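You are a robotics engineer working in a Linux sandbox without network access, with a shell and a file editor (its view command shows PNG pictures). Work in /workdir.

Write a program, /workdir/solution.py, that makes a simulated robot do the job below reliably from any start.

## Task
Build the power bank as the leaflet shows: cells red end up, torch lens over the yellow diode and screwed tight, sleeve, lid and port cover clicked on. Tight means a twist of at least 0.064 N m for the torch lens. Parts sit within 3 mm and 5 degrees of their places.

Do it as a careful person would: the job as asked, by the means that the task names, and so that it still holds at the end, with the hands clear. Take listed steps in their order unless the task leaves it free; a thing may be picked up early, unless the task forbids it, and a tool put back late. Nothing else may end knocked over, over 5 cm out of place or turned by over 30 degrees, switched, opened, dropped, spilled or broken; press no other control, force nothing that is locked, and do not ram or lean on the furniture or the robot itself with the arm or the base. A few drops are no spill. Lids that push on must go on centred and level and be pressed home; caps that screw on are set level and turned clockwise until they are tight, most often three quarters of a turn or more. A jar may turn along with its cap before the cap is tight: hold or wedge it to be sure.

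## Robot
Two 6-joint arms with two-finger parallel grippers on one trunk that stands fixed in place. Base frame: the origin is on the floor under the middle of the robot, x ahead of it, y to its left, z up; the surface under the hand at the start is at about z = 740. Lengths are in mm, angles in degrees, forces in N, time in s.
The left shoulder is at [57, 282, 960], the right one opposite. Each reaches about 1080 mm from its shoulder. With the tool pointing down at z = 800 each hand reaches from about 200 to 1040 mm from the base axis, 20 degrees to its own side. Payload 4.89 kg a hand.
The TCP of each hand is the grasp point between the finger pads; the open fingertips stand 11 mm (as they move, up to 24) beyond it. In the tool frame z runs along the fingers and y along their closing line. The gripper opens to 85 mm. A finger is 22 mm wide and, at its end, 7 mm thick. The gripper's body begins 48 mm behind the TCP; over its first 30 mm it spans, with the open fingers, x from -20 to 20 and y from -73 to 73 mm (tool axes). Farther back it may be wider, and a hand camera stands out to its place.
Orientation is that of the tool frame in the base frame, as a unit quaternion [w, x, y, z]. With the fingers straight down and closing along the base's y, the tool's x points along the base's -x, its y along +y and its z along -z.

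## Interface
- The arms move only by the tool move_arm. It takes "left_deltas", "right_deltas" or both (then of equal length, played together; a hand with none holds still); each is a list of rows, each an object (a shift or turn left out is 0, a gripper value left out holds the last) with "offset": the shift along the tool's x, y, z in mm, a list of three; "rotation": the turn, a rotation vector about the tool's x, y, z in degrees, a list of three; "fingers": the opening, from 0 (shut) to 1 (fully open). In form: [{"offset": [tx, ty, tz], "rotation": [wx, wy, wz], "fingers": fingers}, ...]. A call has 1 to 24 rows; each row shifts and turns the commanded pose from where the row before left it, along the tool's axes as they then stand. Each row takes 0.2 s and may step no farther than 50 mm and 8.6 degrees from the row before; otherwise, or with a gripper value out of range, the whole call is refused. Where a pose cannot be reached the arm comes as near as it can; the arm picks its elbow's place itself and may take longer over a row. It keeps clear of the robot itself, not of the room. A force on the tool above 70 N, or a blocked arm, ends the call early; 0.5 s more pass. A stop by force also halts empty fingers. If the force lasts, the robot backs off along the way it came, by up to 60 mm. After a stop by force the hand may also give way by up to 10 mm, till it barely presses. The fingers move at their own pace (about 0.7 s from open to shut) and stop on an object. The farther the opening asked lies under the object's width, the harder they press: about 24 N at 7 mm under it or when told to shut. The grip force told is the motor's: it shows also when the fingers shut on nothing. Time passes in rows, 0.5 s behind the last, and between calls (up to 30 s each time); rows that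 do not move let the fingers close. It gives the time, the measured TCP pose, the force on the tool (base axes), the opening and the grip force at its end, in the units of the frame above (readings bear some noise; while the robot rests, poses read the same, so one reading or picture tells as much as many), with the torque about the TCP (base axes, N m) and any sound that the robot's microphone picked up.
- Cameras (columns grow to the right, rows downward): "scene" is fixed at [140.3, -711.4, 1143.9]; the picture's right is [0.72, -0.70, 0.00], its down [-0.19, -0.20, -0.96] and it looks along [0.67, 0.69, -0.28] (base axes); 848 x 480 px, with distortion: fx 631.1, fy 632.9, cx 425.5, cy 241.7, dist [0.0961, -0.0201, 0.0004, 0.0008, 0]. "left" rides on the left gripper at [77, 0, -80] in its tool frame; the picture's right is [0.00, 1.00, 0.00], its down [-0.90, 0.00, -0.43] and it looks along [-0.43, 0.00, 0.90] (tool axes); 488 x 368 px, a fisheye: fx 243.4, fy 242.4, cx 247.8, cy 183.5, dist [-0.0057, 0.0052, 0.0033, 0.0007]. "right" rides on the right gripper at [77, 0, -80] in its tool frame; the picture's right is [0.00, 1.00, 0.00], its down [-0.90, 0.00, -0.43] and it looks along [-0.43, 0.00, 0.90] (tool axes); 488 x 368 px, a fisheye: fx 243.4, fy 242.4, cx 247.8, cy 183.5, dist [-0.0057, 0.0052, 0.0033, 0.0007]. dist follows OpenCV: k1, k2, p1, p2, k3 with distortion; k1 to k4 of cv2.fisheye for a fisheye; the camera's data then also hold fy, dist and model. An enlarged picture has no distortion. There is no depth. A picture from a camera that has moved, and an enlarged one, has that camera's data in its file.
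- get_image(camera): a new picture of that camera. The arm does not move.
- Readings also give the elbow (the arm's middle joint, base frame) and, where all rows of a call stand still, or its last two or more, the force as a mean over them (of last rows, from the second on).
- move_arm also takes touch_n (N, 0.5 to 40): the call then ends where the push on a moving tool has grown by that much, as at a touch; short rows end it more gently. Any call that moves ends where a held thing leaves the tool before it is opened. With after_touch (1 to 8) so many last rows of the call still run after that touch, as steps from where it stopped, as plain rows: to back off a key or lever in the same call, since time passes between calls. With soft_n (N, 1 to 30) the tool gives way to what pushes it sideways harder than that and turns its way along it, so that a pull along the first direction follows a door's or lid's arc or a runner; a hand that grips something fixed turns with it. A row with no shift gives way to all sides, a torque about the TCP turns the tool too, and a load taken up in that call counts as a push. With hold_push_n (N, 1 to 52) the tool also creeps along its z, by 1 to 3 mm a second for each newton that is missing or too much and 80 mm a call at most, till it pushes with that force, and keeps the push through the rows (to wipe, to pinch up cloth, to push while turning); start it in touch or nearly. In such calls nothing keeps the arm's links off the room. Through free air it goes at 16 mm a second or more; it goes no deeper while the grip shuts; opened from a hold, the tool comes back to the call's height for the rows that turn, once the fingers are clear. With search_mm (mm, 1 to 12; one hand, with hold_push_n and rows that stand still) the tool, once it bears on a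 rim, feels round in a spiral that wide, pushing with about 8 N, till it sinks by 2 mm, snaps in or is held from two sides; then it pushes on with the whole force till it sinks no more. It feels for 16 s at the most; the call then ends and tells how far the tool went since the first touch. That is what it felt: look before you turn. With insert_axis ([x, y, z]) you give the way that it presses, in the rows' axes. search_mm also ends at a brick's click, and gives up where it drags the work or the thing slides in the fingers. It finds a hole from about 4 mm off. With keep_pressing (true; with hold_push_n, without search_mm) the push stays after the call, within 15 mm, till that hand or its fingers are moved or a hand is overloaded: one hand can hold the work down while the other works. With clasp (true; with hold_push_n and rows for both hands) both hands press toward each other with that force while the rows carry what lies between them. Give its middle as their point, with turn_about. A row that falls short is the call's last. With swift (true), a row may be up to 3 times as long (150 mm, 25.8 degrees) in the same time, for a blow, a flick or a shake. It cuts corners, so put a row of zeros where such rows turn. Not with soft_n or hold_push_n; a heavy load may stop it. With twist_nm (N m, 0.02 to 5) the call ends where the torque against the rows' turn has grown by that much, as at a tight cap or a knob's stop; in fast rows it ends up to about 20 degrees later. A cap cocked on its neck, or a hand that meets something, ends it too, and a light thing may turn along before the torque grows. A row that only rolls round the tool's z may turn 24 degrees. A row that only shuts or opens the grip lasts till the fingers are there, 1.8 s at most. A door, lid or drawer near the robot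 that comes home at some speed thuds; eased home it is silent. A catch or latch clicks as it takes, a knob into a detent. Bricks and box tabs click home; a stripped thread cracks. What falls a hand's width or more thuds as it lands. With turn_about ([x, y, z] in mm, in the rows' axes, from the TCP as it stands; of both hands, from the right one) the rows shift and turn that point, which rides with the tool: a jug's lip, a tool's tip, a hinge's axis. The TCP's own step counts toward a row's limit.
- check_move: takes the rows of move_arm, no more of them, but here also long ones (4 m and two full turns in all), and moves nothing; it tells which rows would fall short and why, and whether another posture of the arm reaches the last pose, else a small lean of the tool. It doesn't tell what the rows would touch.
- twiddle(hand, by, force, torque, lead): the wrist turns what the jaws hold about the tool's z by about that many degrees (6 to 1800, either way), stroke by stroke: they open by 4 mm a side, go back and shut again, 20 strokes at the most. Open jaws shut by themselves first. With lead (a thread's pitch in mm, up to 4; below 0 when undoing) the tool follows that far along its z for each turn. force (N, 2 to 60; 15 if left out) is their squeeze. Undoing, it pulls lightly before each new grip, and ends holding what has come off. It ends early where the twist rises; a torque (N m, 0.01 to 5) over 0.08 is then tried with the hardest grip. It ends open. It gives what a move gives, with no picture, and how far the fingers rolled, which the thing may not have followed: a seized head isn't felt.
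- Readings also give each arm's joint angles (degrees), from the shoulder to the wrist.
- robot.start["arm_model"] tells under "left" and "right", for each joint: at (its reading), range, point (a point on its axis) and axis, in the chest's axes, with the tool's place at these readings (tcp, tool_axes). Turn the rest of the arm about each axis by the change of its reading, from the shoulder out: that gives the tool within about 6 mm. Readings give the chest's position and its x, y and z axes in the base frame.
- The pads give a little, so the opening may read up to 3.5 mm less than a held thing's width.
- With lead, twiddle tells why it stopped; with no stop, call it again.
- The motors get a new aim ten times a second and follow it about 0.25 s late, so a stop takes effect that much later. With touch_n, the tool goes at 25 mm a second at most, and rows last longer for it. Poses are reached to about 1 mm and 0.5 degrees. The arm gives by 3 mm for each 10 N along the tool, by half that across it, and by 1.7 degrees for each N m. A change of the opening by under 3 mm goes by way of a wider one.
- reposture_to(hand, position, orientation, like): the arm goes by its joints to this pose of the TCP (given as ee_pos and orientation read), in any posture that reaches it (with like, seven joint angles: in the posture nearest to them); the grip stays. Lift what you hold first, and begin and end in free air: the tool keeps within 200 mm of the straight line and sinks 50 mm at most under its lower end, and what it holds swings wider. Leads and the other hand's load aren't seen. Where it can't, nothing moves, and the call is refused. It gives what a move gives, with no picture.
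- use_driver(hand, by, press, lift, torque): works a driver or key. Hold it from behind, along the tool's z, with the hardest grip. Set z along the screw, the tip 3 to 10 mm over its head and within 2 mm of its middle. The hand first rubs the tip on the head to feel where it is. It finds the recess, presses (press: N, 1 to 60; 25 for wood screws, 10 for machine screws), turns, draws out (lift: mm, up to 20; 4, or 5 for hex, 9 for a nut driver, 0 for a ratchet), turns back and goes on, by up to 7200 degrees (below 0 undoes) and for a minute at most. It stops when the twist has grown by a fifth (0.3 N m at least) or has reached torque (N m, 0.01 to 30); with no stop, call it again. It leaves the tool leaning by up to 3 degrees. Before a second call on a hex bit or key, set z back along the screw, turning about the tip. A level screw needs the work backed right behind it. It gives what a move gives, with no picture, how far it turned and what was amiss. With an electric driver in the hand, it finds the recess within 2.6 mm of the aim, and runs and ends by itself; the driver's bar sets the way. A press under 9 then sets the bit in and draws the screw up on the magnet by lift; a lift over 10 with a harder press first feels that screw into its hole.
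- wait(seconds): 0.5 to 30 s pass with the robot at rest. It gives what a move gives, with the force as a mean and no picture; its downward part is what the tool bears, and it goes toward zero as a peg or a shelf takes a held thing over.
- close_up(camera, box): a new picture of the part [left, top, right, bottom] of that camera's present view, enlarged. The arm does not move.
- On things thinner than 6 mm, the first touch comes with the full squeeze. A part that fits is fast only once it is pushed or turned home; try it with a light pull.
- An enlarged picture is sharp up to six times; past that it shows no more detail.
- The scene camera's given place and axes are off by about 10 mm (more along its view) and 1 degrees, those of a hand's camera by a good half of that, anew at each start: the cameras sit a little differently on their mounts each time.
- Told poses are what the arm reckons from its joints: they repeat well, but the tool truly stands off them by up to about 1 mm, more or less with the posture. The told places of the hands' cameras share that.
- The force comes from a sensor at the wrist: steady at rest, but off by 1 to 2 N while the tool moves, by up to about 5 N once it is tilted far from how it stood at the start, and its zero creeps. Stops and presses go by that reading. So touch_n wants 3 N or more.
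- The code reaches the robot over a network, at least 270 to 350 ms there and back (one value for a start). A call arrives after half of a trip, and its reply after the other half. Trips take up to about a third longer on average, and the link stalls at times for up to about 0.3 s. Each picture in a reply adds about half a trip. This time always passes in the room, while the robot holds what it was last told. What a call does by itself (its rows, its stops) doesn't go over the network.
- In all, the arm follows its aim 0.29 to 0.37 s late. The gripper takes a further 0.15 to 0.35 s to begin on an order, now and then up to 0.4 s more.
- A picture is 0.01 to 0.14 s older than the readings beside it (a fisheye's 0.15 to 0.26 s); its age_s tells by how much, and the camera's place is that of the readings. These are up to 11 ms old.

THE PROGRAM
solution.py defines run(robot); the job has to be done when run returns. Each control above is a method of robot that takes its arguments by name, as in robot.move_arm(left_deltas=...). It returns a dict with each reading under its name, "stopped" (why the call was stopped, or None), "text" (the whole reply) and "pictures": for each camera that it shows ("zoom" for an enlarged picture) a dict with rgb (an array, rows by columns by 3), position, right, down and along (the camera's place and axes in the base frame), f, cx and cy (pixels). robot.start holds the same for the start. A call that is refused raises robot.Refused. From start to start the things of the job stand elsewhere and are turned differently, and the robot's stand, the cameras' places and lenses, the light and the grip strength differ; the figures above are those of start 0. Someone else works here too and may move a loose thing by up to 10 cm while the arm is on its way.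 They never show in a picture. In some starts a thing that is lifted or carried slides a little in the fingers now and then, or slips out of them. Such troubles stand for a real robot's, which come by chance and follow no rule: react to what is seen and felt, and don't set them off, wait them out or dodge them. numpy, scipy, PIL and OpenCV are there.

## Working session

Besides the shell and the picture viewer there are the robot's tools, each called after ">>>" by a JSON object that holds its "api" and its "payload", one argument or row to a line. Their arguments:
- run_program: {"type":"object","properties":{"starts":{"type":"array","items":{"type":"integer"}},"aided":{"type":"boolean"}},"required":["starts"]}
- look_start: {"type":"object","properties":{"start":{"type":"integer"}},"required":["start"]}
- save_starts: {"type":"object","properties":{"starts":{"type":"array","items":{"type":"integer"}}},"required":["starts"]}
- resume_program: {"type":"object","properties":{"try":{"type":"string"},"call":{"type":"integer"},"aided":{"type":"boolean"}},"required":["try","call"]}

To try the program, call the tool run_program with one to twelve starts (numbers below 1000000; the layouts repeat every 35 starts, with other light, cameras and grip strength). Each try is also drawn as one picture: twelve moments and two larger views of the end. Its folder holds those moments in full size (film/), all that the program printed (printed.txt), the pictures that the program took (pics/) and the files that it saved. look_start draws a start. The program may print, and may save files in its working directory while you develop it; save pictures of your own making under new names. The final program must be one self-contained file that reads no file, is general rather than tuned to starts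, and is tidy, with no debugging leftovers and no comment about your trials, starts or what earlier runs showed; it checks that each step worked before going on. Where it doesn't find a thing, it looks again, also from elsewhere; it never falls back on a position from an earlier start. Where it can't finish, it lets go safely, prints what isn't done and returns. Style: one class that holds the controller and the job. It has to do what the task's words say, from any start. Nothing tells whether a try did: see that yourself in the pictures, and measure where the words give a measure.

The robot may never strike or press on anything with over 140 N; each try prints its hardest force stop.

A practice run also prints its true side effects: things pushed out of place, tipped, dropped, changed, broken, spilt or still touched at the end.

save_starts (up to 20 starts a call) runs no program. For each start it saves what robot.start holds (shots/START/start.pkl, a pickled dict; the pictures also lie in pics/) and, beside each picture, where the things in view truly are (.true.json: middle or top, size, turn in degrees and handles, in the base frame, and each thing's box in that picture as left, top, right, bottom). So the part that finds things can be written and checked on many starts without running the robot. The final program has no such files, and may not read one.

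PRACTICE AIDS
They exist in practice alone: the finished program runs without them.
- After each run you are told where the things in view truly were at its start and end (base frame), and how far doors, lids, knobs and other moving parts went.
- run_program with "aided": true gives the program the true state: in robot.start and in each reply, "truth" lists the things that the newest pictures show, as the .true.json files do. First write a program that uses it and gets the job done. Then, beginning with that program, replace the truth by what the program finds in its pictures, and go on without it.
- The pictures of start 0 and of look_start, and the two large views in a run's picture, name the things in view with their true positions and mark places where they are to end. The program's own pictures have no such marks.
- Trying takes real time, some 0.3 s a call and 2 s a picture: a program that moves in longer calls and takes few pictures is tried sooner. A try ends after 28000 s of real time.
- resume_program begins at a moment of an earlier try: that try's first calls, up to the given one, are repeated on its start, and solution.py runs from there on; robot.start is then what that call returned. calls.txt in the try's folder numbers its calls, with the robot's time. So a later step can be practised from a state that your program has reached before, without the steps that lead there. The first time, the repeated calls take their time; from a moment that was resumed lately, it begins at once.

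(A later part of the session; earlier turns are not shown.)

```bash
cd /workdir; cat src/e_job.py src/f_class.py; cat dev/wrap.py dev/tv.py
```

```text
# The job: width across the fingers, heights of the fingertips over the part's underside in order of
# preference, shifts of the grip along the part, and the steepest tilt of the hand for fitting it

GRIPS = {name: Record(width=width, tips=tips, shifts=shifts, steepest=steepest)
         for name, width, tips, shifts, steepest in (
    ("minus plate", 42.8, (-2.5,), (0, -15, 15, -28, 28), 24),
    ("deep holder", 46, (14, 20), (0, -15, 15, -30, 30), 24),
    ("cell", 18, (49,), (0,), 24),
    ("shallow holder", 46, (3, 5.5, 7.5), (0, -15, 15, -30, 30), 24),
    ("plus plate", 42.8, (-2.5,), (0, -15, 15, -28, 28), 24),
    ("circuit board", 36, (-2.5,), (0, -15, 15, -28, 28), 24),
    ("sleeve", 52, (54,), (0, -15, 15, -30, 30), 16),
    ("lid", 52, (6.5,), (0, -15, 15, -30, 30), 16),
    ("torch lens", 25, (3,), (0,), 0),
    ("port cover", 12, (4.2,), (0,), 16),
)}


def step(name, on, z, lead, x=0.0, y=0.0, yaw=0.0, ledge=-np.inf, falls=False, clicks=0.0):
    """A part's place over the mat, centred on the part that it goes on.

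    lead is how far it slides in, ledge how high over that place the fingertips have to stop,
    falls whether it drops the rest of the way, and clicks the hardest push for its catch.
    """
    return Record(name=name, on=on, offset=rigid(x, y, z, yaw), lead=lead, ledge=ledge, falls=falls, clicks=clicks)


STEPS = [step("minus plate", "jig", 4, 0, ledge=7.5, falls=True),
         step("deep holder", "jig", 6, 4),
         *[step("cell", "deep holder", 6, 12, x, y, ledge=67, falls=True) for x, y in sorted(BORES, key=lambda b: -b[1])],
         step("shallow holder", "cell pack", 61.5, 9.5),
         step("plus plate", "shallow holder", 73, 6, ledge=0),
         step("circuit board", "plus plate", 75, 4, ledge=0),
         step("sleeve", "circuit board", 10, 68, clicks=20),
         step("lid", "sleeve", 79.5, 5, clicks=24),
         step("torch lens", "lid", 96.3, 4, NECK),
         step("port cover", "lid", 93.5, 3, PORTS, yaw=90, clicks=10)]

# The bench around the jig, with x away from the robot and z from the mat up

TABLE_HEIGHT, MAT = 740.0, Record(xs=(-158, 116), ys=(-364, 350), thickness=8.0)
FLOOR = np.vstack([block((-500, 600), (-900, 900), (-60, -MAT.thickness)), block(MAT.xs, MAT.ys, (-30, 0))])
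RACKS = np.vstack([slab(30, 212, 0, 20, x, 216) for x in (-120, -60)])
LEAFLET = posed(rigid(156, 33, -MAT.thickness, pitch=-50.5), block((0, 345), (-212, 212), (-6, 0)))
FURNITURE = np.vstack([LEAFLET, block((165, 375), (-179, 245), (-8, 0)), block((112, 130), (-358, -282), (0, 58)),
                       block((-220, 30), (-700, -389), (-8, 44)), block((-195, 5), (-680, -415), (0, 140)),
                       block((25, 310), (-700, -398), (-8, 15)),
                       block((-120, 180), (366, 600), (-8, 44)), block((-95, 155), (395, 580), (0, 110))])
SEARCH_ROUNDS = [[(x, y) for y in (-290, -100) for x in (-185, 25)] + [(x, y) for y in (90, 280) for x in (-185, 25)],
                 [(x, y) for y in (-320, -170, 0, 170, 300) for x in (-90, 140)],
                 [(x, y) for y in (-380, -200, 0, 200, 380) for x in (-280, -100, 80, 230)]]
PUT_DOWN_SPOTS = [(x, y) for x in (-235, -300) for y in (0, 130, -130, 260, -260)]

CRUISE_HEIGHT = 82.0
GOOD_SCORE = 0.75
LENS_TORQUE = 0.1
ATTEMPTS = 8


def same_poses(kind, pose):
    """All poses in which a part would look the same."""
    return [pose @ rigid(yaw=yaw) for yaw in range(0, 360, kind.period or 15)]


def grasps(kind, steepest):
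    """Poses of the tool in a part's frame, the handiest first."""
    grip, found = GRIPS[kind.name], []
    for tilt, shift, (rank, tip), spare, yaw in itertools.product(
            range(-48, 49, 8), grip.shifts, enumerate(grip.tips), (16, 8), (0, 180) if kind.period == 360 else (0,)):
        if abs(tilt) <= steepest:
            tool = (rigid(shift, 0, tip + 11 * abs(np.sin(np.radians(tilt))), yaw) @ FINGERS_DOWN
                    @ rigid(pitch=tilt) @ rigid(z=-finger_length(grip.width)))
            cost = abs(tilt) / 4 + abs(shift) / 3 + 3 * rank + (16 - spare) / 2
            found.append(Record(tool=tool, opening=grip.width + spare, tip=tip, cost=cost))
    return sorted(found, key=lambda grasp: grasp.cost)


class PowerBankBuilder:
    """Moves the arms, keeps track of the parts and builds the power bank.

    InterruptedError ends one attempt at a step; RuntimeError ends the job.
    """

    def __init__(self, robot):
        self.robot, self.reading = robot, robot.start
        self.arms = [self.make_arm(name, side) for name, side in (("right", -1), ("left", 1))]
        self.bench = rigid(z=TABLE_HEIGHT + MAT.thickness)
        self.fixtures = posed(self.bench, FLOOR)
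        self.parts, self.sounds, self.fitted = [], [], {}
        self.steps_done = 0

    def make_arm(self, name, side):
        picture = self.reading["pictures"][name]
        arm = Record(name=name, side=side, mount=np.eye(4), load=None, lens=picture,
                     base=np.add(self.reading["chest position"], self.reading["arm_model"][name]["point"][0]))
        arm.aim = self.tool_pose(arm)
        arm.camera = inv(arm.aim) @ frame(picture["position"], np.array([picture[k] for k in ("right", "down", "along")]).T)
        arm.home = rigid(*(arm.base + (400, -20 * side, 60))) @ FINGERS_DOWN
        return arm

    # Readings and motion

    def call(self, control, **arguments):
        self.reading = getattr(self.robot, control)(**arguments)
        self.sounds.append(str(self.reading.get("heard", "")))

    def heard(self, sound, since):
        return any(sound in text for text in self.sounds[since:])

    def tool_pose(self, arm):
        w, x, y, z = self.reading[f"{arm.name}_orientation"]
        return frame(self.reading[f"{arm.name}_ee_pos"], Rotation.from_quat([x, y, z, w]).as_matrix())

    def opening(self, arm):
        return self.reading[f"{arm.name}_grip_width"]

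    def force(self, arm):
        return np.array(self.reading[f"{arm.name}_wrist_force"])

    def move(self, arm, poses, step=45.0, rest=1, **options):
        """Moves through the poses and rests there; tells whether nothing stopped the hand."""
        rows, reached = rows_through(arm.aim, poses, step)
        rows += [{"offset": [0, 0, 0]}] * rest
        track = np.array([arm.aim, *reached])
        for first in range(0, len(rows), 24):
            self.call("move_arm", **{f"{arm.name}_deltas": rows[first:first + 24]}, **options)
            stopped = self.reading["stopped"] or any("out of reach" in key for key in self.reading)
            if stopped:
                break
        actual = self.tool_pose(arm)
        if not stopped:
            arm.aim = track[-1]
            if options or rest < 3 and abs(self.force(arm)[2]) < 3:
                error = np.r_[0.3 * (inv(arm.aim) @ actual)[:3, 3], 0.2 * turn_between(arm.aim, actual)]
                arm.aim = arm.aim @ nudge(error)
        elif "as was asked" in self.reading["text"]:
            row = np.argmin(norm((track[1:, :3, 3] + track[:-1, :3, 3]) / 2 - actual[:3, 3], axis=1))
            way = unit(track[row + 1, :3, 3] - track[row, :3, 3])
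            arm.aim = shifted(track[row + 1], way * (way @ (actual[:3, 3] - track[row + 1, :3, 3])))
        else:
            arm.aim = actual
        self.check_load(arm)
        return not stopped

    def grip(self, arm, opening):
        self.call("move_arm", **{f"{arm.name}_deltas": [{"fingers": min(opening / 85, 1.0)}]})

    def check_load(self, arm):
        part = arm.load
        if part and self.opening(arm) < GRIPS[part.kind.name].width - 3:
            part.pose, arm.load = self.tool_pose(arm) @ part.hold, None
            raise InterruptedError(f"the {part.kind.name} left the fingers")

    def obstacles(self, without=None):
        held = [arm.load for arm in self.arms] + [without]
        return np.vstack([self.fixtures] + [posed(part.pose, part.kind.solids) for part in self.parts
                                            if not any(part is other for other in held)])

    def moving_solids(self, arm):
        hand = hand_solids(self.opening(arm))
        return np.vstack([hand, posed(arm.load.hold, arm.load.kind.solids)]) if arm.load else hand

    def aloft(self, arm, pose, height=CRUISE_HEIGHT):
        """The pose, raised until hand and load are that high over the mat and clear of everything."""
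        moving, obstacles = self.moving_solids(arm), self.obstacles()
        pose = shifted(pose, UP * max(0, self.bench[2, 3] + height - lowest(posed(pose, moving))))
        for _ in range(80):
            if clearance(posed(within_reach(arm, pose), moving), obstacles) > 12:
                break
            pose = shifted(pose, 4 * UP)
        return within_reach(arm, pose)

    def rise(self, arm, least=0.0):
        """The way up from where the hand is to where it can travel."""
        height = self.aloft(arm, shifted(arm.aim, least * UP))[2, 3] - arm.aim[2, 3]
        return column(arm, arm.aim, height)[-2::-1] if height > 1 else []

    def travel(self, arm, pose):
        """Goes over everything to a pose, or to the nearest free one above it."""
        for other in self.arms:
            if other is not arm and pose is not arm.home and norm(other.aim[:3, 3] - other.home[:3, 3]) > 30:
                self.travel(other, other.home)
        route = self.rise(arm)
        crossing = [self.aloft(arm, passed) for passed in between(arm, [arm.aim, *route][-1], self.aloft(arm, pose))]
        heights = np.array([passed[2, 3] for passed in crossing])
        raised = (heights - 15 * np.maximum(abs(np.arange(len(heights))[:, None] - np.arange(len(heights))) - 1, 0)).max(1)
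        route += [within_reach(arm, shifted(passed, UP * (high - passed[2, 3]))) for passed, high in zip(crossing, raised)]
        if not self.move(arm, route + crossing[-1:], rest=2):
            raise InterruptedError(f"the {arm.name} arm was stopped on its way")

    def lower(self, arm, pose, step=5.0, touch=5.0):
        """Feels its way down to a pose; tells how far short of it the hand came to bear on something."""
        for _ in range(8):
            if self.move(arm, column(arm, pose, arm.aim[2, 3] - pose[2, 3])[1:], step, rest=0, touch_n=touch):
                break
            touched = self.tool_pose(arm)[2, 3]
            if touched < pose[2, 3] + 2:
                break
            self.move(arm, [shifted(arm.aim, -2.5 * UP)], rest=3)
            advanced = touched - self.tool_pose(arm)[2, 3]
            if advanced < 1.2:
                self.ease(arm)
                break
        return self.tool_pose(arm)[2, 3] - pose[2, 3]

    def ease(self, arm, pull=0.0):
        """Takes the push off the tool, or pulls it up by some millimetres."""
        self.move(arm, [shifted(arm.aim, UP * (self.tool_pose(arm)[2, 3] - arm.aim[2, 3] + pull))], step=2, rest=3)

    # Looking

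    def look(self, arm, point, radius):
        """A close-up of the room within a radius of a point."""
        tool, lens = self.tool_pose(arm), arm.lens
        ray = carried(inv(tool @ arm.camera), point)
        middle = (lens["cx"], lens["cy"]) + lens["f"] * np.arccos(unit(ray)[2]) * unit(ray[:2])
        size, half = np.array(lens["rgb"].shape[1::-1]), max(lens["f"] * np.arctan(radius / norm(ray)), 32)
        middle = np.clip(middle, half / 2, size - half / 2)
        box = np.r_[np.maximum(middle - half, 0), np.minimum(middle + half, size)]
        picture = self.robot.close_up(camera=arm.name, box=[int(edge) for edge in box])["pictures"]["zoom"]
        return make_view(picture, arm.mount, posed(tool, np.vstack([finger_solids(self.opening(arm)), PALM])))

    def visit(self, arm, point, distance, radius, turn=0.0, tilt=-5.0, ahead=20.0):
        """Brings the camera to that distance from a point, which it sees that far ahead of the tool's axis."""
        axes = rigid(yaw=heading(point - arm.base) + turn) @ FINGERS_DOWN @ rigid(pitch=tilt)
        sight = distance * rigid(pitch=-ahead)[:3, 2]
        self.travel(arm, shifted(axes, point - carried(axes, arm.camera[:3, 3] + sight)))
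        return self.look(arm, point, radius)

    def nearest_arm(self, point):
        return min(self.arms, key=lambda arm: norm(point - arm.base))

    def ground(self, point):
        x, y, _ = carried(inv(self.bench), point)
        on_mat = MAT.xs[0] < x < MAT.xs[1] and MAT.ys[0] < y < MAT.ys[1]
        return self.bench[2, 3] - (0 if on_mat else MAT.thickness)

    def settle(self, view, kind, pose, others):
        """Fits a loose part; one that is about level on the table, the mat or its strips is put there exactly."""
        small = kind.solids[0, 12] < 20
        lean = 0.1 if small else 5
        fit = fit_model([view], kind.edges, pose, [10, 10, 6, lean, lean, 10 if kind.period else 0.01], others)
        top, ground = carried(fit.pose, kind.height * UP), self.ground(fit.pose[:3, 3])
        level = min([ground, ground + 8] if kind.height < 3 else [ground], key=lambda z: abs(z - fit.pose[2, 3]))
        if abs(level - fit.pose[2, 3]) > (12 if small else 3) or slant(fit.pose[:3, 2]) > 3:
            return fit
        sight = view.camera[:3, 3] - top
        x, y, _ = top + sight * (level + kind.height - top[2]) / sight[2]
        resting = fit_model([view], kind.edges, rigid(x, y, level, heading(fit.pose[:3, 0])),
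                            [3, 3, 0.1 if small else 0.5, 0.05, 0.05, 3 if kind.period else 0.01], others, reaches=(1.5, 1, 0.7))
        return resting if resting.score > fit.score - 0.1 else fit

    def detect(self, view, kind, guess, radius, others, yaws=None, count=3):
        """Loose parts of a kind that a picture shows near the guess, the surest first."""
        yaws = np.arange(0, kind.period or 1, 4) if yaws is None else yaws
        fits = [self.settle(view, kind, pose, others) for pose in propose(view, kind.edges, kind.height, guess, radius, yaws, count)]
        return sorted((fit for fit in fits if fit.score > GOOD_SCORE), key=lambda fit: -fit.score * (2 + fit.visible))

    def find_jig(self):
        arm, kind = self.arms[0], KINDS["jig"]
        for x, y in itertools.product((880, 760, 1000), (-40, 130, -210)):
            guess = rigid(x, y, self.bench[2, 3])
            view = self.visit(arm, guess[:3, 3], 380, 200)
            for fit in self.detect(view, kind, guess, 160, self.fixtures):
                self.parts.append(Record(kind=kind, pose=fit.pose, fitted=True, seen_with=None))
                self.fitted["jig"] = self.parts[-1]
                return
        raise RuntimeError("the jig was not found")

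    def calibrate(self, arm):
        """Finds how the camera really sits on the hand from several views of the jig."""
        jig, views = self.fitted["jig"], []
        poses = ((0, 0, 25), (45, 15, 38), (80, -12, 15), (20, -25, 5), (-45, 15, 38), (-80, -12, 15), (-20, -25, 5))
        for turn, tilt, ahead in poses:
            views.append(self.visit(arm, jig.pose[:3, 3], 210, 90, turn, tilt, ahead))
        sightings = []
        for view in views:
            fits = [fit_model([view], jig.kind.edges, pose, [10, 10, 10, 2, 2, 3], self.fixtures)
                    for pose in propose(view, jig.kind.edges, jig.kind.height, jig.pose, 30, (-2, 0, 2), 1)]
            sightings += [(view, fit.pose) for fit in fits if fit.score > GOOD_SCORE]
        if len(sightings) < 4:
            raise RuntimeError(f"the {arm.name} camera does not see the jig")
        corners = np.array([(x, y, 0) for x in (-65, 65) for y in (-33, 33)])

        def mismatch(change):
            true = carried(jig.pose @ nudge(change[:6]), corners)
            gaps = [carried(view.camera @ nudge(change[6:]) @ inv(view.camera) @ pose, corners) - true for view, pose in sightings]
            return np.r_[np.ravel(gaps), change / (20, 20, 20, 0.01, 0.01, 5, 8, 8, 8, 1, 1, 1)]

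        change = least_squares(mismatch, np.zeros(12)).x
        for view in views:
            view.camera = view.camera @ nudge(change[6:])
        fit = fit_model(views, jig.kind.edges, jig.pose @ nudge(change[:6]), [5, 5, 5, 0.05, 0.05, 2], self.fixtures,
                        [5, 5, 5, 1, 1, 1], reaches=(3, 2, 1.5, 1, 1, 0.7, 0.7, 0.7))
        if fit.score < GOOD_SCORE:
            raise RuntimeError(f"the {arm.name} camera could not be calibrated")
        arm.mount = arm.mount @ nudge(change[6:]) @ fit.mount
        jig.pose = fit.pose
        self.place_bench()

    def place_bench(self):
        jig = self.fitted["jig"]
        self.bench = rigid(*jig.pose[:3, 3], yaw=heading(jig.pose[:3, 0]) % 180 - 90)
        jig.pose = self.bench @ rigid(yaw=-90)
        self.fixtures = posed(self.bench, np.vstack([FLOOR, RACKS, FURNITURE]))

    def missing(self, name):
        return sum(step.name == name for step in STEPS) - sum(part.kind.name == name for part in self.parts)

    def add_sightings(self, views):
        """Takes up those of the missing parts that the views show, the large ones first."""
        for name in sorted(GRIPS, key=lambda name: -np.prod(KINDS[name].solids[:, 12:15].max(0))):
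            kind, others = KINDS[name], self.obstacles()
            if not self.missing(name):
                continue
            fits = [fit for view in views
                    for fit in self.detect(view, kind, view.middle, 160, others, count=14 if name == "cell" else 3)]
            for fit in sorted(fits, key=lambda fit: -fit.score * (2 + fit.visible)):
                taken = np.vstack([posed(self.bench, FURNITURE)] + [posed(p.pose, p.kind.solids) for p in self.parts])
                if self.missing(name) and clearance(posed(fit.pose, kind.solids), taken) > -0.8 * min(kind.height, 6):
                    self.parts.append(Record(kind=kind, pose=fit.pose, fitted=False, seen_with=None))

    def survey(self, rounds):
        """Looks over the bench, round by round and each time from other sides, until no part is missing."""
        for number, points in enumerate(rounds):
            views = []
            for x, y in points:
                middle = self.bench @ rigid(x, y)
                arm = self.nearest_arm(middle[:3, 3])
                views.append(self.visit(arm, middle[:3, 3], 330, 165, turn=(0, 35, -35)[number % 3]))
                views[-1].middle = middle
            self.add_sightings(views)
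            if not any(self.missing(name) for name in GRIPS):
                return
        raise RuntimeError("not found: " + ", ".join(name for name in GRIPS if self.missing(name)))

    def prepare(self):
        for arm in self.arms:
            self.travel(arm, arm.home)
        self.find_jig()
        for arm in self.arms:
            self.calibrate(arm)
        self.survey(SEARCH_ROUNDS)


def run(robot):
    PowerBankBuilder(robot).prepare()
"""dev wrapper: logs calls and views"""
import sys,pickle,time,traceback,os,importlib
sys.path.insert(0,'/workdir/dev')
import numpy as np, cv2
import core
from core import *
np.set_printoptions(suppress=True,linewidth=200,precision=2)
def desc(T): return f"{T[:3,3]} yaw {heading(T[:3,0]):.1f} tilt {slant(T[:3,2]):.1f}"
class Spy:
    def __init__(s,robot):
        s.r=robot; s.start=robot.start; s.Refused=robot.Refused; s.n=0; s.shots=[]; s.log=open('log.txt','w',buffering=1); s.owner=None; s.t0=time.time()
    def __getattr__(s,name):
        f=getattr(s.r,name)
        def g(**kw):
            who='>'.join([fr.name for fr in traceback.extract_stack()[:-1] if fr.filename.endswith('core.py') and fr.name not in('call','run','build','<listcomp>')][-4:])
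            r=f(**kw); s.n+=1
            if name=='close_up':
                z=dict(r['pictures']['zoom']); h=kw['camera']; z['jpg']=cv2.imencode('.png',z.pop('rgb'))[1]; z.update(hand=h,who=who,call=s.n,truth=r.get('truth'))
                b=s.owner; arm=[a for a in b.arms if a.name==h][0]; z.update(tool=b.tool_pose(arm),w=b.opening(arm),mount=arm.mount.copy())
                s.shots.append(z); pickle.dump(z,open('shots.stream','ab')); print(f'{s.n} pic#{len(s.shots)-1} {h} {who}',file=s.log)
            else:
                h=kw.get('hand') or ('left' if 'left_deltas' in kw else 'right')
                ex={k:v for k,v in r.items() if not k.startswith(('left_','right_','chest','stopped in')) and 'joints allow' not in k and k not in ('time','stopped','text','pictures','truth')}
                st=r['stopped'] or ''; st='TOUCH' if 'as was asked' in st and 'hand on' not in st else st
                print(f"{s.n} t{r['time']:.0f} {h[0]} {who} n{len(kw.get(h+'_deltas',[]))} at {r[h+'_ee_pos']} F {r[h+'_wrist_force']} Tz {r[h+'_ft_torque'][2]} w {r[h+'_grip_width']}",st,ex or '',file=s.log)
            return r
        return g
def make(robot,cls=None):
    spy=Spy(robot); b=(cls or core.PowerBankBuilder)(spy); spy.owner=b; return b,spy
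import sys,pickle,time,glob,os
sys.path.insert(0,'/workdir'); sys.path.insert(0,'/workdir/dev')
from ef import grid
import core
from core import *
np.set_printoptions(suppress=True,linewidth=200,precision=2)
NONE=slab(1,1,0,1)
def desc(T):
    return f"{T[:3,3]} yaw {heading(T[:3,0]):.1f} tilt {slant(T[:3,2]):.1f}"
def draw(view,model,pose,rgb,others=NONE,k=1):
    seen=find_edges(view,model,pose,.7,np.vstack([view.blockers,others])); im=cv2.resize(np.ascontiguousarray(rgb[...,::-1]),None,fx=k,fy=k)
    ok=seen.found&(abs(seen.offsets)<0.3+0.6*seen.pixel)
    for u,v,o in zip(pixels(view,seen.points),seen.visible,ok):
        if abs(u).max()<5000: cv2.circle(im,tuple(int(a) for a in ((u+.5)*k-.5)*16),20,(255,255,0) if o else (255,0,255) if v else (128,128,128),-1,cv2.LINE_AA,4)
    return im
def rundir(n): return glob.glob(f'/workdir/runs/{int(n):03d}_*')[0]
def load(n):
    S=[]
    with open(rundir(n)+'/shots.stream','rb') as f:
        while True:
            try: z=pickle.load(f)
            except EOFError: return S
            z['rgb']=cv2.imdecode(z.pop('jpg'),cv2.IMREAD_COLOR); S.append(z)
def view_of(z,mount=None):
    return make_view(z,z['mount'] if mount is None else mount,posed(z['tool'],np.vstack([finger_solids(z['w']),PALM])))
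def label(im,t,sz=None):
    im=np.ascontiguousarray(im)
    if sz: k=sz/max(im.shape[:2]); im=cv2.resize(im,None,fx=k,fy=k,interpolation=cv2.INTER_AREA)
    cv2.putText(im,t,(3,14),0,.5,(0,255,255),1); return im
if __name__=='__main__':
    S=load(sys.argv[1]); cols,sz=int(sys.argv[2]),int(sys.argv[3]); idx=[]
    for a in sys.argv[4:]:
        idx+=list(range(int(a.split('-')[0]),min(len(S),int(a.split('-')[-1])+1))) if a[0].isdigit() else [i for i,z in enumerate(S) if a in z['who']]
    grid([label(S[i]['rgb'][...,::-1],f"{i} {S[i]['hand'][0]} {S[i]['who'][-28:]}",sz) for i in idx],cols)
```

```bash
cd /workdir; cat tmp/t4.py; cat ef.py | head -60; ls runs/024_start0 runs/024_start0/* | head -50; cat dev/ph.py; cat truthlist.py
```

```text
exec(open('/workdir/dev/tv.py').read().split("if __name__")[0])
S=load(24)
def calib(zs,model,pose,mount,sp=[5,5,.05,.05,.05,2]):
    V=[view_of(z,mount) for z in zs]
    f=fit_model(V,model,pose,sp,NONE,[5,5,5,1,1,1],reaches=(4,3,2,1.5,1,1,.7,.7,.7)); m=mount@f.mount
    print('   ',desc(f.pose),m[:3,3],turn_between(np.eye(4),m),round(f.score,2)); return f.pose,m
mr=S[-1]['mount']; ml=S[-8]['mount']
p,mr=calib(S[-7:],KINDS['minus plate'].edges,rigid(760.5,-199.5,756,90),mr)
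def jig(l,b,z0,z1,r):
    e=outline(l-2*r,b-2*r,z0+r,z1-r,RED,corner=1.5,spacing=2,radius=r); return e[(abs(e[:,0])>42)&(abs(e[:,1])>14)]
def dims(V,model,x,pose,free,others=NONE,dof=(0,1,5)):
    x=np.array(x,float)
    for it in range(5):
        M0=model(*x); J=[];R=[]
        for v in V:
            s=find_edges(v,M0,pose,1.5 if it<2 else .8,np.vstack([v.blockers,others])); cols=[]
            for k in free:
                y=x.copy(); y[k]+=1e-3; s2=facing_edges(v,model(*y),pose); cols.append((((s2.points-s.points)*s.normals).sum(1)/1e-3)[s.found])
            J.append(np.c_[np.array(cols).T.reshape(s.found.sum(),-1),edge_slopes(s,pose)[:,dof]]); R.append(s.offsets[s.found])
        J=np.vstack(J);R=np.concatenate(R); d=robust_step(J,R,.3,np.ones(J.shape[1])*5,np.zeros(J.shape[1])); x[list(free)]+=d[:len(free)]; c=np.zeros(6); c[list(dof)]=d[len(free):]; pose=pose@nudge(c)
    print(x,desc(pose),'med',np.median(abs(R)).round(3),len(R)); return x,pose
if __name__=='__main__':
    for r in (0.01,1,2): x,_=dims([view_of(z,mr) for z in S[1:8]],jig,[130.2,66.2,.5,7.2,r],rigid(865.4,-44.6,748,-90),(0,1,2,3))
    x,_=dims([view_of(z,mr) for z in S[1:8]],jig,[130.2,66.2,.5,7.2,1],rigid(865.4,-44.6,748,-90),(0,1,2,3))
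    p,m2=calib(S[1:8],jig(*x),rigid(865.4,-44.6,748,-90),mr)
    p,ml=calib(S[8:15],jig(*x),rigid(865,-45,748,-90),ml)
    def lid(l,b,z,fl,fb,fx,px,py,pl,pb,nx,nr,nz,lw):
        return np.vstack([border(l,b,z-.5,-BRIGHT,corner=6,side=FAR),ring(nr,nz,BRIGHT,nx,count=20,side=FAR)]+[border(fl+s*lw,fb+s*lw,z,s*BRIGHT,x=fx) for s in(-1,1)]+[border(pl+s*lw,pb+s*lw,z,s*BRIGHT,x=px,y=k*py,corner=1.5) for s in(-1,1) for k in(-1,1)])
    V=[view_of(z,ml) for z in S[-14:-7]]; f=fit_model(V,KINDS['lid'].edges,rigid(915,100,748,-90),[5,5,5,.05,.05,2],NONE)
    dims(V,lid,[116,52,14,28,35.5,-26.5,-26.5,6.6,12.3,5.4,38,7.4,20,1],f.pose,(0,1,3,4,5,6,7,8,9,10,11,12,13),dof=(0,1,2,5))
    def cell(r1,r2,z,rs): return np.vstack([ring(r1,z,RED,count=20),ring(r2,z,-RED)]+[line((0,0,a),(0,0,b),GREEN,radius=rs) for a,b in((24,54),(54,24))])
    for c in ((805,87),(745,171),(805,171)):
        V=[view_of(z,ml) for z in S[19:23]]; dims(V,cell,[7.7,4,65,9],rigid(*c,748),(0,1,2,3),dof=(0,1))
    S5=pickle.load(open('runs/005_start0/shots.pkl','rb'))
    dims([view_of({**z,'w':85,'tool':frame(*z['tool'])},ml) for z in S5[35:37]],cell,[7.7,4,65,9],rigid(745,171,748),(0,1,2,3),dof=(0,1))
    def sleeve(l,b,z0,z,li,bi): return np.vstack([outline(l,b,z0,z,RED,corner=6),border(li,bi,z,-WARM,corner=5)])
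    V=[view_of({**z,'w':85,'tool':frame(*z['tool'])},ml) for z in S5[33:35]]+[view_of(z,ml) for z in S[22:45] if z['hand']=='left']
    dims(V,sleeve,[116,52,0,74,112,48],rigid(915,239,748,-90),range(6))
import numpy as np, cv2, pickle
from scipy.spatial.transform import Rotation as Rot
from scipy.optimize import least_squares
def T6(v):
    T=np.eye(4); T[:3,:3]=Rot.from_rotvec(np.radians(v[3:6])).as_matrix(); T[:3,3]=v[:3]; return T
def camT(z):
    T=np.eye(4); R=np.array([z['right'],z['down'],z['along']]).T; u,_,v=np.linalg.svd(R); T[:3,:3]=u@v; T[:3,3]=z['position']; return T
def proj(z,Tc,P):
    v=(P-Tc[:3,3])@Tc[:3,:3]
    return np.stack([z['cx']+z['f']*v[...,0]/v[...,2],z['cy']+z['f']*v[...,1]/v[...,2]],-1)
def circ(x,y,z,r,w,n=16,zb=None):
    a=(np.arange(n)+.5)*2*np.pi/n; c,s=np.cos(a),np.sin(a)
    return np.c_[x+r*c,y+r*s,z+0*c,c,s,(z if zb is None else zb)+0*c,np.tile(w,(n,1))]
def seg(a,b,z,w,n,zb=None):
    a,b=np.array(a,float),np.array(b,float); t=((np.arange(n)+.5)/n)[:,None]; d=(b-a)/np.linalg.norm(b-a)
    return np.c_[a+t*(b-a),np.full(n,z),np.tile([d[1],-d[0]],(n,1)),np.full(n,z if zb is None else zb),np.tile(w,(n,1))]
def rect(l,b,z,w,m=4,n=(20,10),zb=None,x=0,y=0):
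    l,b=l/2,b/2
    return np.r_[seg((x-l+m,y-b),(x+l-m,y-b),z,w,n[0],zb),seg((x+l,y-b+m),(x+l,y+b-m),z,w,n[1],zb),seg((x+l-m,y+b),(x-l+m,y+b),z,w,n[0],zb),seg((x-l,y+b-m),(x-l,y-b+m),z,w,n[1],zb)]
def world(M,T,Tc):
    c=(Tc[:3,3]-T[:3,3])@T[:3,:3]
    P=M[:,:3].copy(); vis=((c[:2]-P[:,:2])*M[:,3:5]).sum(1)>0
    P[vis,2]=M[vis,5]
    t=np.c_[-M[:,4],M[:,3],0*M[:,0]]
    return P@T[:3,:3].T+T[:3,3],t@T[:3,:3].T
def measure(z,Tc,M,T,L):
    P,t=world(M,T,Tc); u=proj(z,Tc,P); d=proj(z,Tc,P+.1*t)-u; d/=np.linalg.norm(d,axis=1)[:,None]
    n=np.c_[-d[:,1],d[:,0]]
    if 'im' not in z: z['im']=cv2.GaussianBlur(z['rgb'].astype(np.float32),(0,0),0.8)
    s=np.arange(-L-1,L+1.01,.5)
    pr=0
    for k in (-2,0,2):
        q=(u[:,None]+s[None,:,None]*n[:,None]+k*d[:,None]).astype(np.float32)
        pr=pr+cv2.remap(z['im'],q[...,0],q[...,1],cv2.INTER_LINEAR,borderMode=cv2.BORDER_REPLICATE)/3
    f=(pr*M[:,None,6:9]).sum(2); g=f[:,:-4]-f[:,4:]; s=s[2:-2]
    i=np.argmax(g*np.exp(-.5*(s/L)**2),1); i=np.clip(i,1,len(s)-2); r=np.arange(len(i))
    for _ in range(2):
        i=np.clip(i+np.sign(g[r,i+1]-g[r,i-1]).astype(int)*(np.maximum(g[r,i+1],g[r,i-1])>g[r,i]),1,len(s)-2)
    a,b,c=g[r,i-1],g[r,i],g[r,i+1]
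    off=s[i]+.5*np.clip(.5*(a-c)/np.minimum(a-2*b+c,-1e-6),-1,1)
    H,W=z['rgb'].shape[:2]
    ok=(b>4)&(u>3).all(1)&(u[:,0]<W-3)&(u[:,1]<H-3)
    return u+off[:,None]*n,n,ok
def bundle(shots,model,dims,pose,he,free_he=False,free_dims=None,Ls=(30,15,8,4,3,3),dof=(0,1,2,3,4,5)):
    dims=dict(dims); pose=np.array(pose,float); he=np.array(he,float); dof=list(dof)
    for it,L in enumerate(Ls):
        fd=[] if it<2 else list(dims) if free_dims is None else free_dims
        obs=[measure(z,camT(z)@T6(he),model(**dims),T6(pose),L) for z in shots]
        def un(x):
            p=pose.copy(); p[dof]=x[:len(dof)]; k=len(dof)
            h=x[k:k+6] if free_he else he; k+=6*free_he
            return p,h,{**dims,**dict(zip(fd,x[k:]))}
        def res(x):
            p,h,d=un(x); M=model(**d); out=[]
            for z,(q,n,ok) in zip(shots,obs):
                Tc=camT(z)@T6(h); out.append((((proj(z,Tc,world(M,T6(p),Tc)[0])-q)*n).sum(1))[ok])
            return np.concatenate(out)
        x=np.r_[pose[dof],he if free_he else [],[dims[k] for k in fd]]
        r=least_squares(res,x,loss='cauchy',f_scale=max(.5,L/6)); pose,he,dims=un(r.x)
    e=res(r.x); print('pose',pose.round(2),'he',np.round(he,2),{k:round(float(v),2) for k,v in dims.items()},'med',np.median(abs(e)).round(2),'n',len(e))
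runs/024_start0/calls.txt
runs/024_start0/film.png
runs/024_start0/log.txt
runs/024_start0/printed.txt
runs/024_start0/shots.stream
runs/024_start0/solution.py

runs/024_start0:
calls.txt
film
film.png
log.txt
pics
printed.txt
shots.stream
solution.py

runs/024_start0/film:
00_0s.png
01_23s.png
02_47s.png
03_61s.png
04_85s.png
05_108s.png
06_164s.png
07_195s.png
08_243s.png
09_273s.png
10_324s.png
11_361s.png

runs/024_start0/pics:
000_left.json
000_left.png
000_right.json
000_right.png
000_scene.json
000_scene.png
005_zoom.json
005_zoom.png
008_zoom.json
008_zoom.png
010_zoom.json
010_zoom.png
013_zoom.json
013_zoom.png
015_zoom.json
015_zoom.png
018_zoom.json
018_zoom.png
import numpy as np, cv2, json, pickle, os
from scipy.spatial.transform import Rotation as Rot
np.set_printoptions(suppress=True,linewidth=200,precision=2)
def T(x=0,y=0,z=0,yaw=0,pitch=0):
    M=np.eye(4); M[:3,:3]=Rot.from_euler('ZY',[yaw,pitch],degrees=True).as_matrix(); M[:3,3]=x,y,z; return M
DOWN=np.diag([-1,1,-1,1.])
def tool(x,y,z,yaw=0,tilt=0): return T(x,y,z,yaw)@DOWN@T(pitch=tilt)
def tip(w): return np.interp(w,[0,18,36,46,60,85],[24.1,24.4,23.2,21.7,19.1,11.1])
def up(M,dz,dx=0,dy=0): return T(dx,dy,dz)@M
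class P:
    K={'left':dict(f=243.4,cx=247.8,cy=183.5),'right':dict(f=243.4,cx=247.8,cy=183.5)}
    def __init__(s,robot):
        s.r=robot; s.last=robot.start; s.shots=[]
        if 'left_ee_pos' not in s.last: s.last=robot.wait(seconds=0.5)
        s.aim={h:s.pose(h) for h in ('left','right')}
    def pose(s,h):
        q=s.last[h+'_orientation']; M=np.eye(4); M[:3,:3]=Rot.from_quat([*q[1:],q[0]]).as_matrix(); M[:3,3]=s.last[h+'_ee_pos']; return M
    def go(s,h,*poses,step=45,turn=8,w=None,still=0,tag='',**kw):
        rows=[]; A=s.aim[h]; A0=A
        for B in poses:
            rv=Rot.from_matrix(A[:3,:3].T@B[:3,:3]).as_rotvec(); d=B[:3,3]-A[:3,3]
            n=int(max(1,np.ceil(np.linalg.norm(d)/step-1e-6),np.ceil(np.degrees(np.linalg.norm(rv))/turn)))
            for i in range(n):
                Ri=A[:3,:3]@Rot.from_rotvec(rv*i/n).as_matrix()
                rows.append({'offset':(Ri.T@d/n).tolist(),'rotation':(np.degrees(rv)/n).tolist()})
            A=B
        rows+=[{'offset':[0,0,0]} for _ in range(still)]
        if w is not None:
            for r in rows: r['fingers']=float(np.clip(w/85,0,1))
        for i in range(0,len(rows),24):
            s.last=s.r.move_arm(**{h+'_deltas':rows[i:i+24]},**kw)
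            if s.last['stopped']: break
        M=s.pose(h)
        if s.last['stopped'] or 'hold_push_n' in kw or 'soft_n' in kw:
            if 'touch_n' in kw:
                d=A[:3,3]-A0[:3,3]; d/=np.linalg.norm(d); A=A.copy(); A[:3,3]=A0[:3,3]+d*(d@(M[:3,3]-A0[:3,3]))
            else: A=M
        else:
            F=np.linalg.norm(s.last[h+'_wrist_force'])
            if F<4:
                A=A.copy(); A[:3,3]+=.3*(M[:3,3]-A[:3,3])
                A[:3,:3]=A[:3,:3]@Rot.from_rotvec(.2*Rot.from_matrix(A[:3,:3].T@M[:3,:3]).as_rotvec()).as_matrix()
        s.aim[h]=A; s.show(h,tag,poses[-1][:3,3] if poses else None)
        return s.last
    def show(s,h,tag='',p=None):
        L=s.last; ex={k:v for k,v in L.items() if not k.startswith(('left','right','chest')) and k not in ('time','stopped','text','pictures','truth')}
        print(f"{tag} t{L['time']} {h[0]} want {None if p is None else np.round(p,1)} at {L[h+'_ee_pos']} F {L[h+'_wrist_force']} T {L[h+'_ft_torque']} w {L[h+'_grip_width']} g {L[h+'_grip_force']}",L['stopped'] or '',ex or '')
    def grip(s,h,w): return s.go(h,w=w,still=1,tag='grip')
    def zoom(s,h,Pt,rad,tag=''):
        M=s.pose(h); p,R=M[:3,3],M[:3,:3]
        c=p+R@[77,0,-80.5]; a=np.radians(25.6)
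        Rc=R@np.array([[0,1,0],[-np.cos(a),0,-np.sin(a)],[-np.sin(a),0,np.cos(a)]]).T
        v=Rc.T@(np.array(Pt)-c); d=np.linalg.norm(v); th=np.arccos(v[2]/d); ph=np.arctan2(v[1],v[0])
        k=s.K[h]; u=k['cx']+k['f']*th*np.cos(ph); w=k['cy']+k['f']*th*np.sin(ph); r=k['f']*np.arctan(rad/d)
        box=[int(max(0,u-r)),int(max(0,w-r)),int(min(488,u+r)),int(min(368,w+r))]
        rep=s.r.close_up(camera=h,box=box); z=rep['pictures']['zoom']
        z['tag']=tag; z['hand']=h; z['tool']=M; z['truth']=rep.get('truth'); z['w']=s.last[h+'_grip_width']; s.shots.append(z)
        pickle.dump(s.shots,open('shots.pkl','wb'))
        return z
    def truth(s,z,name):
        for t in (z['truth'] if isinstance(z['truth'],list) else z['truth'].get('things',[])) if z['truth'] else []:
            if name in t['name']: print('   truth',t['name'],t['centre'],t['yaw'],t['tilt'],t['foot_top_z'])
import json,pickle,numpy as np
for s in range(35):
    T={}
    for c in ['scene','left','right']:
        for t in json.load(open(f'shots/{s}/pics/000_{c}.true.json'))['things']:
            T[(t['name'],tuple(t['centre']))]=t
    m=[k[1] for k in T if k[0]=='minus plate'][0]
    off=np.array(m[:2])-[760,-200]
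    nom=[(x,y) for x in (745,805) for y in (255,213,171,129,87)]
    odd=[]
    for k in T:
        if k[0]=='battery cell':
            p=np.array(k[1][:2])-off
            if min(np.hypot(*(p-n)) for n in nom)>1: odd.append((*[int(v) for v in p],int(k[1][2]),T[k]['tilt']))
    st=pickle.load(open(f'shots/{s}/start.pkl','rb'))
    h=[(k[0][:4],*[int(v) for v in np.array(k[1][:2])-off],T[k]['tilt']) for k in T if 'holder' in k[0]]
    print(s,off.astype(int),h,odd,set(k[0] for k in T)-{'battery cell','minus plate','plus plate','circuit board','case sleeve','deep cell holder','shallow cell holder'} or '',[int(v) for v in st['left_ee_pos']],[int(v) for v in st['right_ee_pos']],[int(v) for v in st['chest position']])
```

View /workdir/start0/pics/000_scene.png

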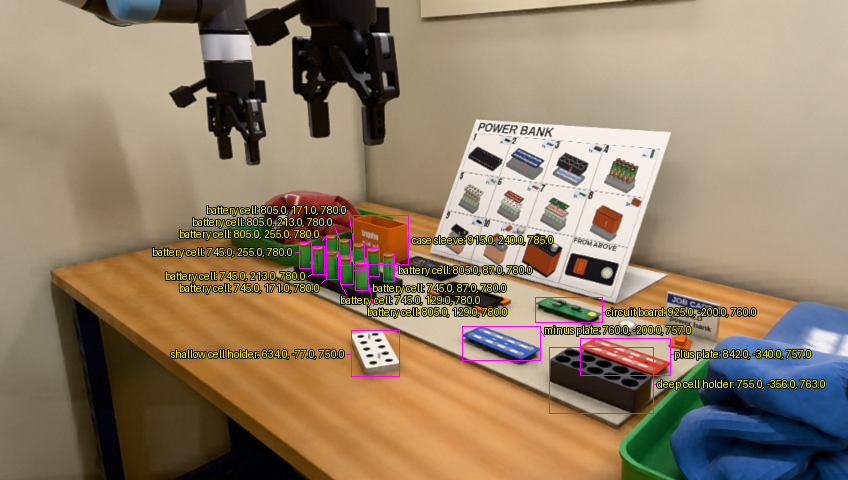

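```bash
cd /workdir; cat runs/024_start0/printed.txt | tail -40; python dev/tv.py 24 4 480 0 1 15-22; grep -n "def grid" -A12 ef.py
```

```text
Traceback (most recent call last):
  File "solution.py", line 6, in run
    b.prepare()
    ~~~~~~~~~^^
  File "/workdir/dev/core.py", line 786, in prepare
    self.survey(SEARCH_ROUNDS)
    ~~~~~~~~~~~^^^^^^^^^^^^^^^
  File "/workdir/dev/core.py", line 778, in survey
    raise RuntimeError("not found: " + ", ".join(name for name in GRIPS if self.missing(name)))
RuntimeError: not found: torch lens
bench [864.7  -45.9  749.99] yaw -0.0 tilt 0.0 real s 288.27351784706116 cpu 78.677319203
right [-9.27 -1.3  -3.05] [0.52 0.52 0.54]
left [-1.   -2.99 -5.59] [ 0.28  0.83 -0.57]
jig [864.7  -45.9  749.99] yaw -90.0 tilt 0.0
sleeve [917.05 238.6  746.24] yaw 90.1 tilt 0.0
deep holder [ 756.49 -355.49  749.79] yaw 93.1 tilt 0.0
shallow holder [634.55 -75.91 742.37] yaw 62.7 tilt 0.0
cell [818.26  84.33 735.87] yaw -0.0 tilt 0.0
cell [755.11  84.31 735.69] yaw -0.0 tilt 0.0
cell [754.04 128.47 737.02] yaw -0.0 tilt 0.0
cell [753.34 172.3  737.92] yaw -0.0 tilt 0.0
cell [804.9   86.   749.98] yaw -0.0 tilt 0.0
cell [754.55 208.99 737.03] yaw -0.0 tilt 0.0
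cell [754.76 252.97 737.05] yaw -0.0 tilt 0.0
cell [819.58 208.37 735.23] yaw -0.0 tilt 0.0
cell [818.61 252.85 736.27] yaw -0.0 tilt 0.0
cell [817.99 164.69 736.62] yaw -0.0 tilt 0.0
minus plate [ 760.98 -198.35  757.45] yaw 89.8 tilt 0.0
plus plate [ 842.55 -339.22  759.56] yaw 90.1 tilt 3.9
port cover [ 942.66 -368.97  749.94] yaw 16.2 tilt 0.0
circuit board [ 926.75 -198.62  757.72] yaw -89.9 tilt 0.0
lid [914.89  99.3  749.32] yaw -90.1 tilt 0.0
71:def grid(ims,cols,out='/workdir/tmp/a.png'):
72-    H=max(i.shape[0] for i in ims);W=max(i.shape[1] for i in ims); rows=(len(ims)+cols-1)//cols
73-    M=np.zeros((rows*H,cols*W,3),np.uint8)
74-    for k,i in enumerate(ims): M[k//cols*H:k//cols*H+i.shape[0],k%cols*W:k%cols*W+i.shape[1]]=i
75-    cv2.imwrite(out,M)
76-BLUE=np.array([-1,0,1.]);RED=np.array([1,-1,0.]);GREEN=np.array([-1,1,0.]);LUM=np.ones(3)/3
```

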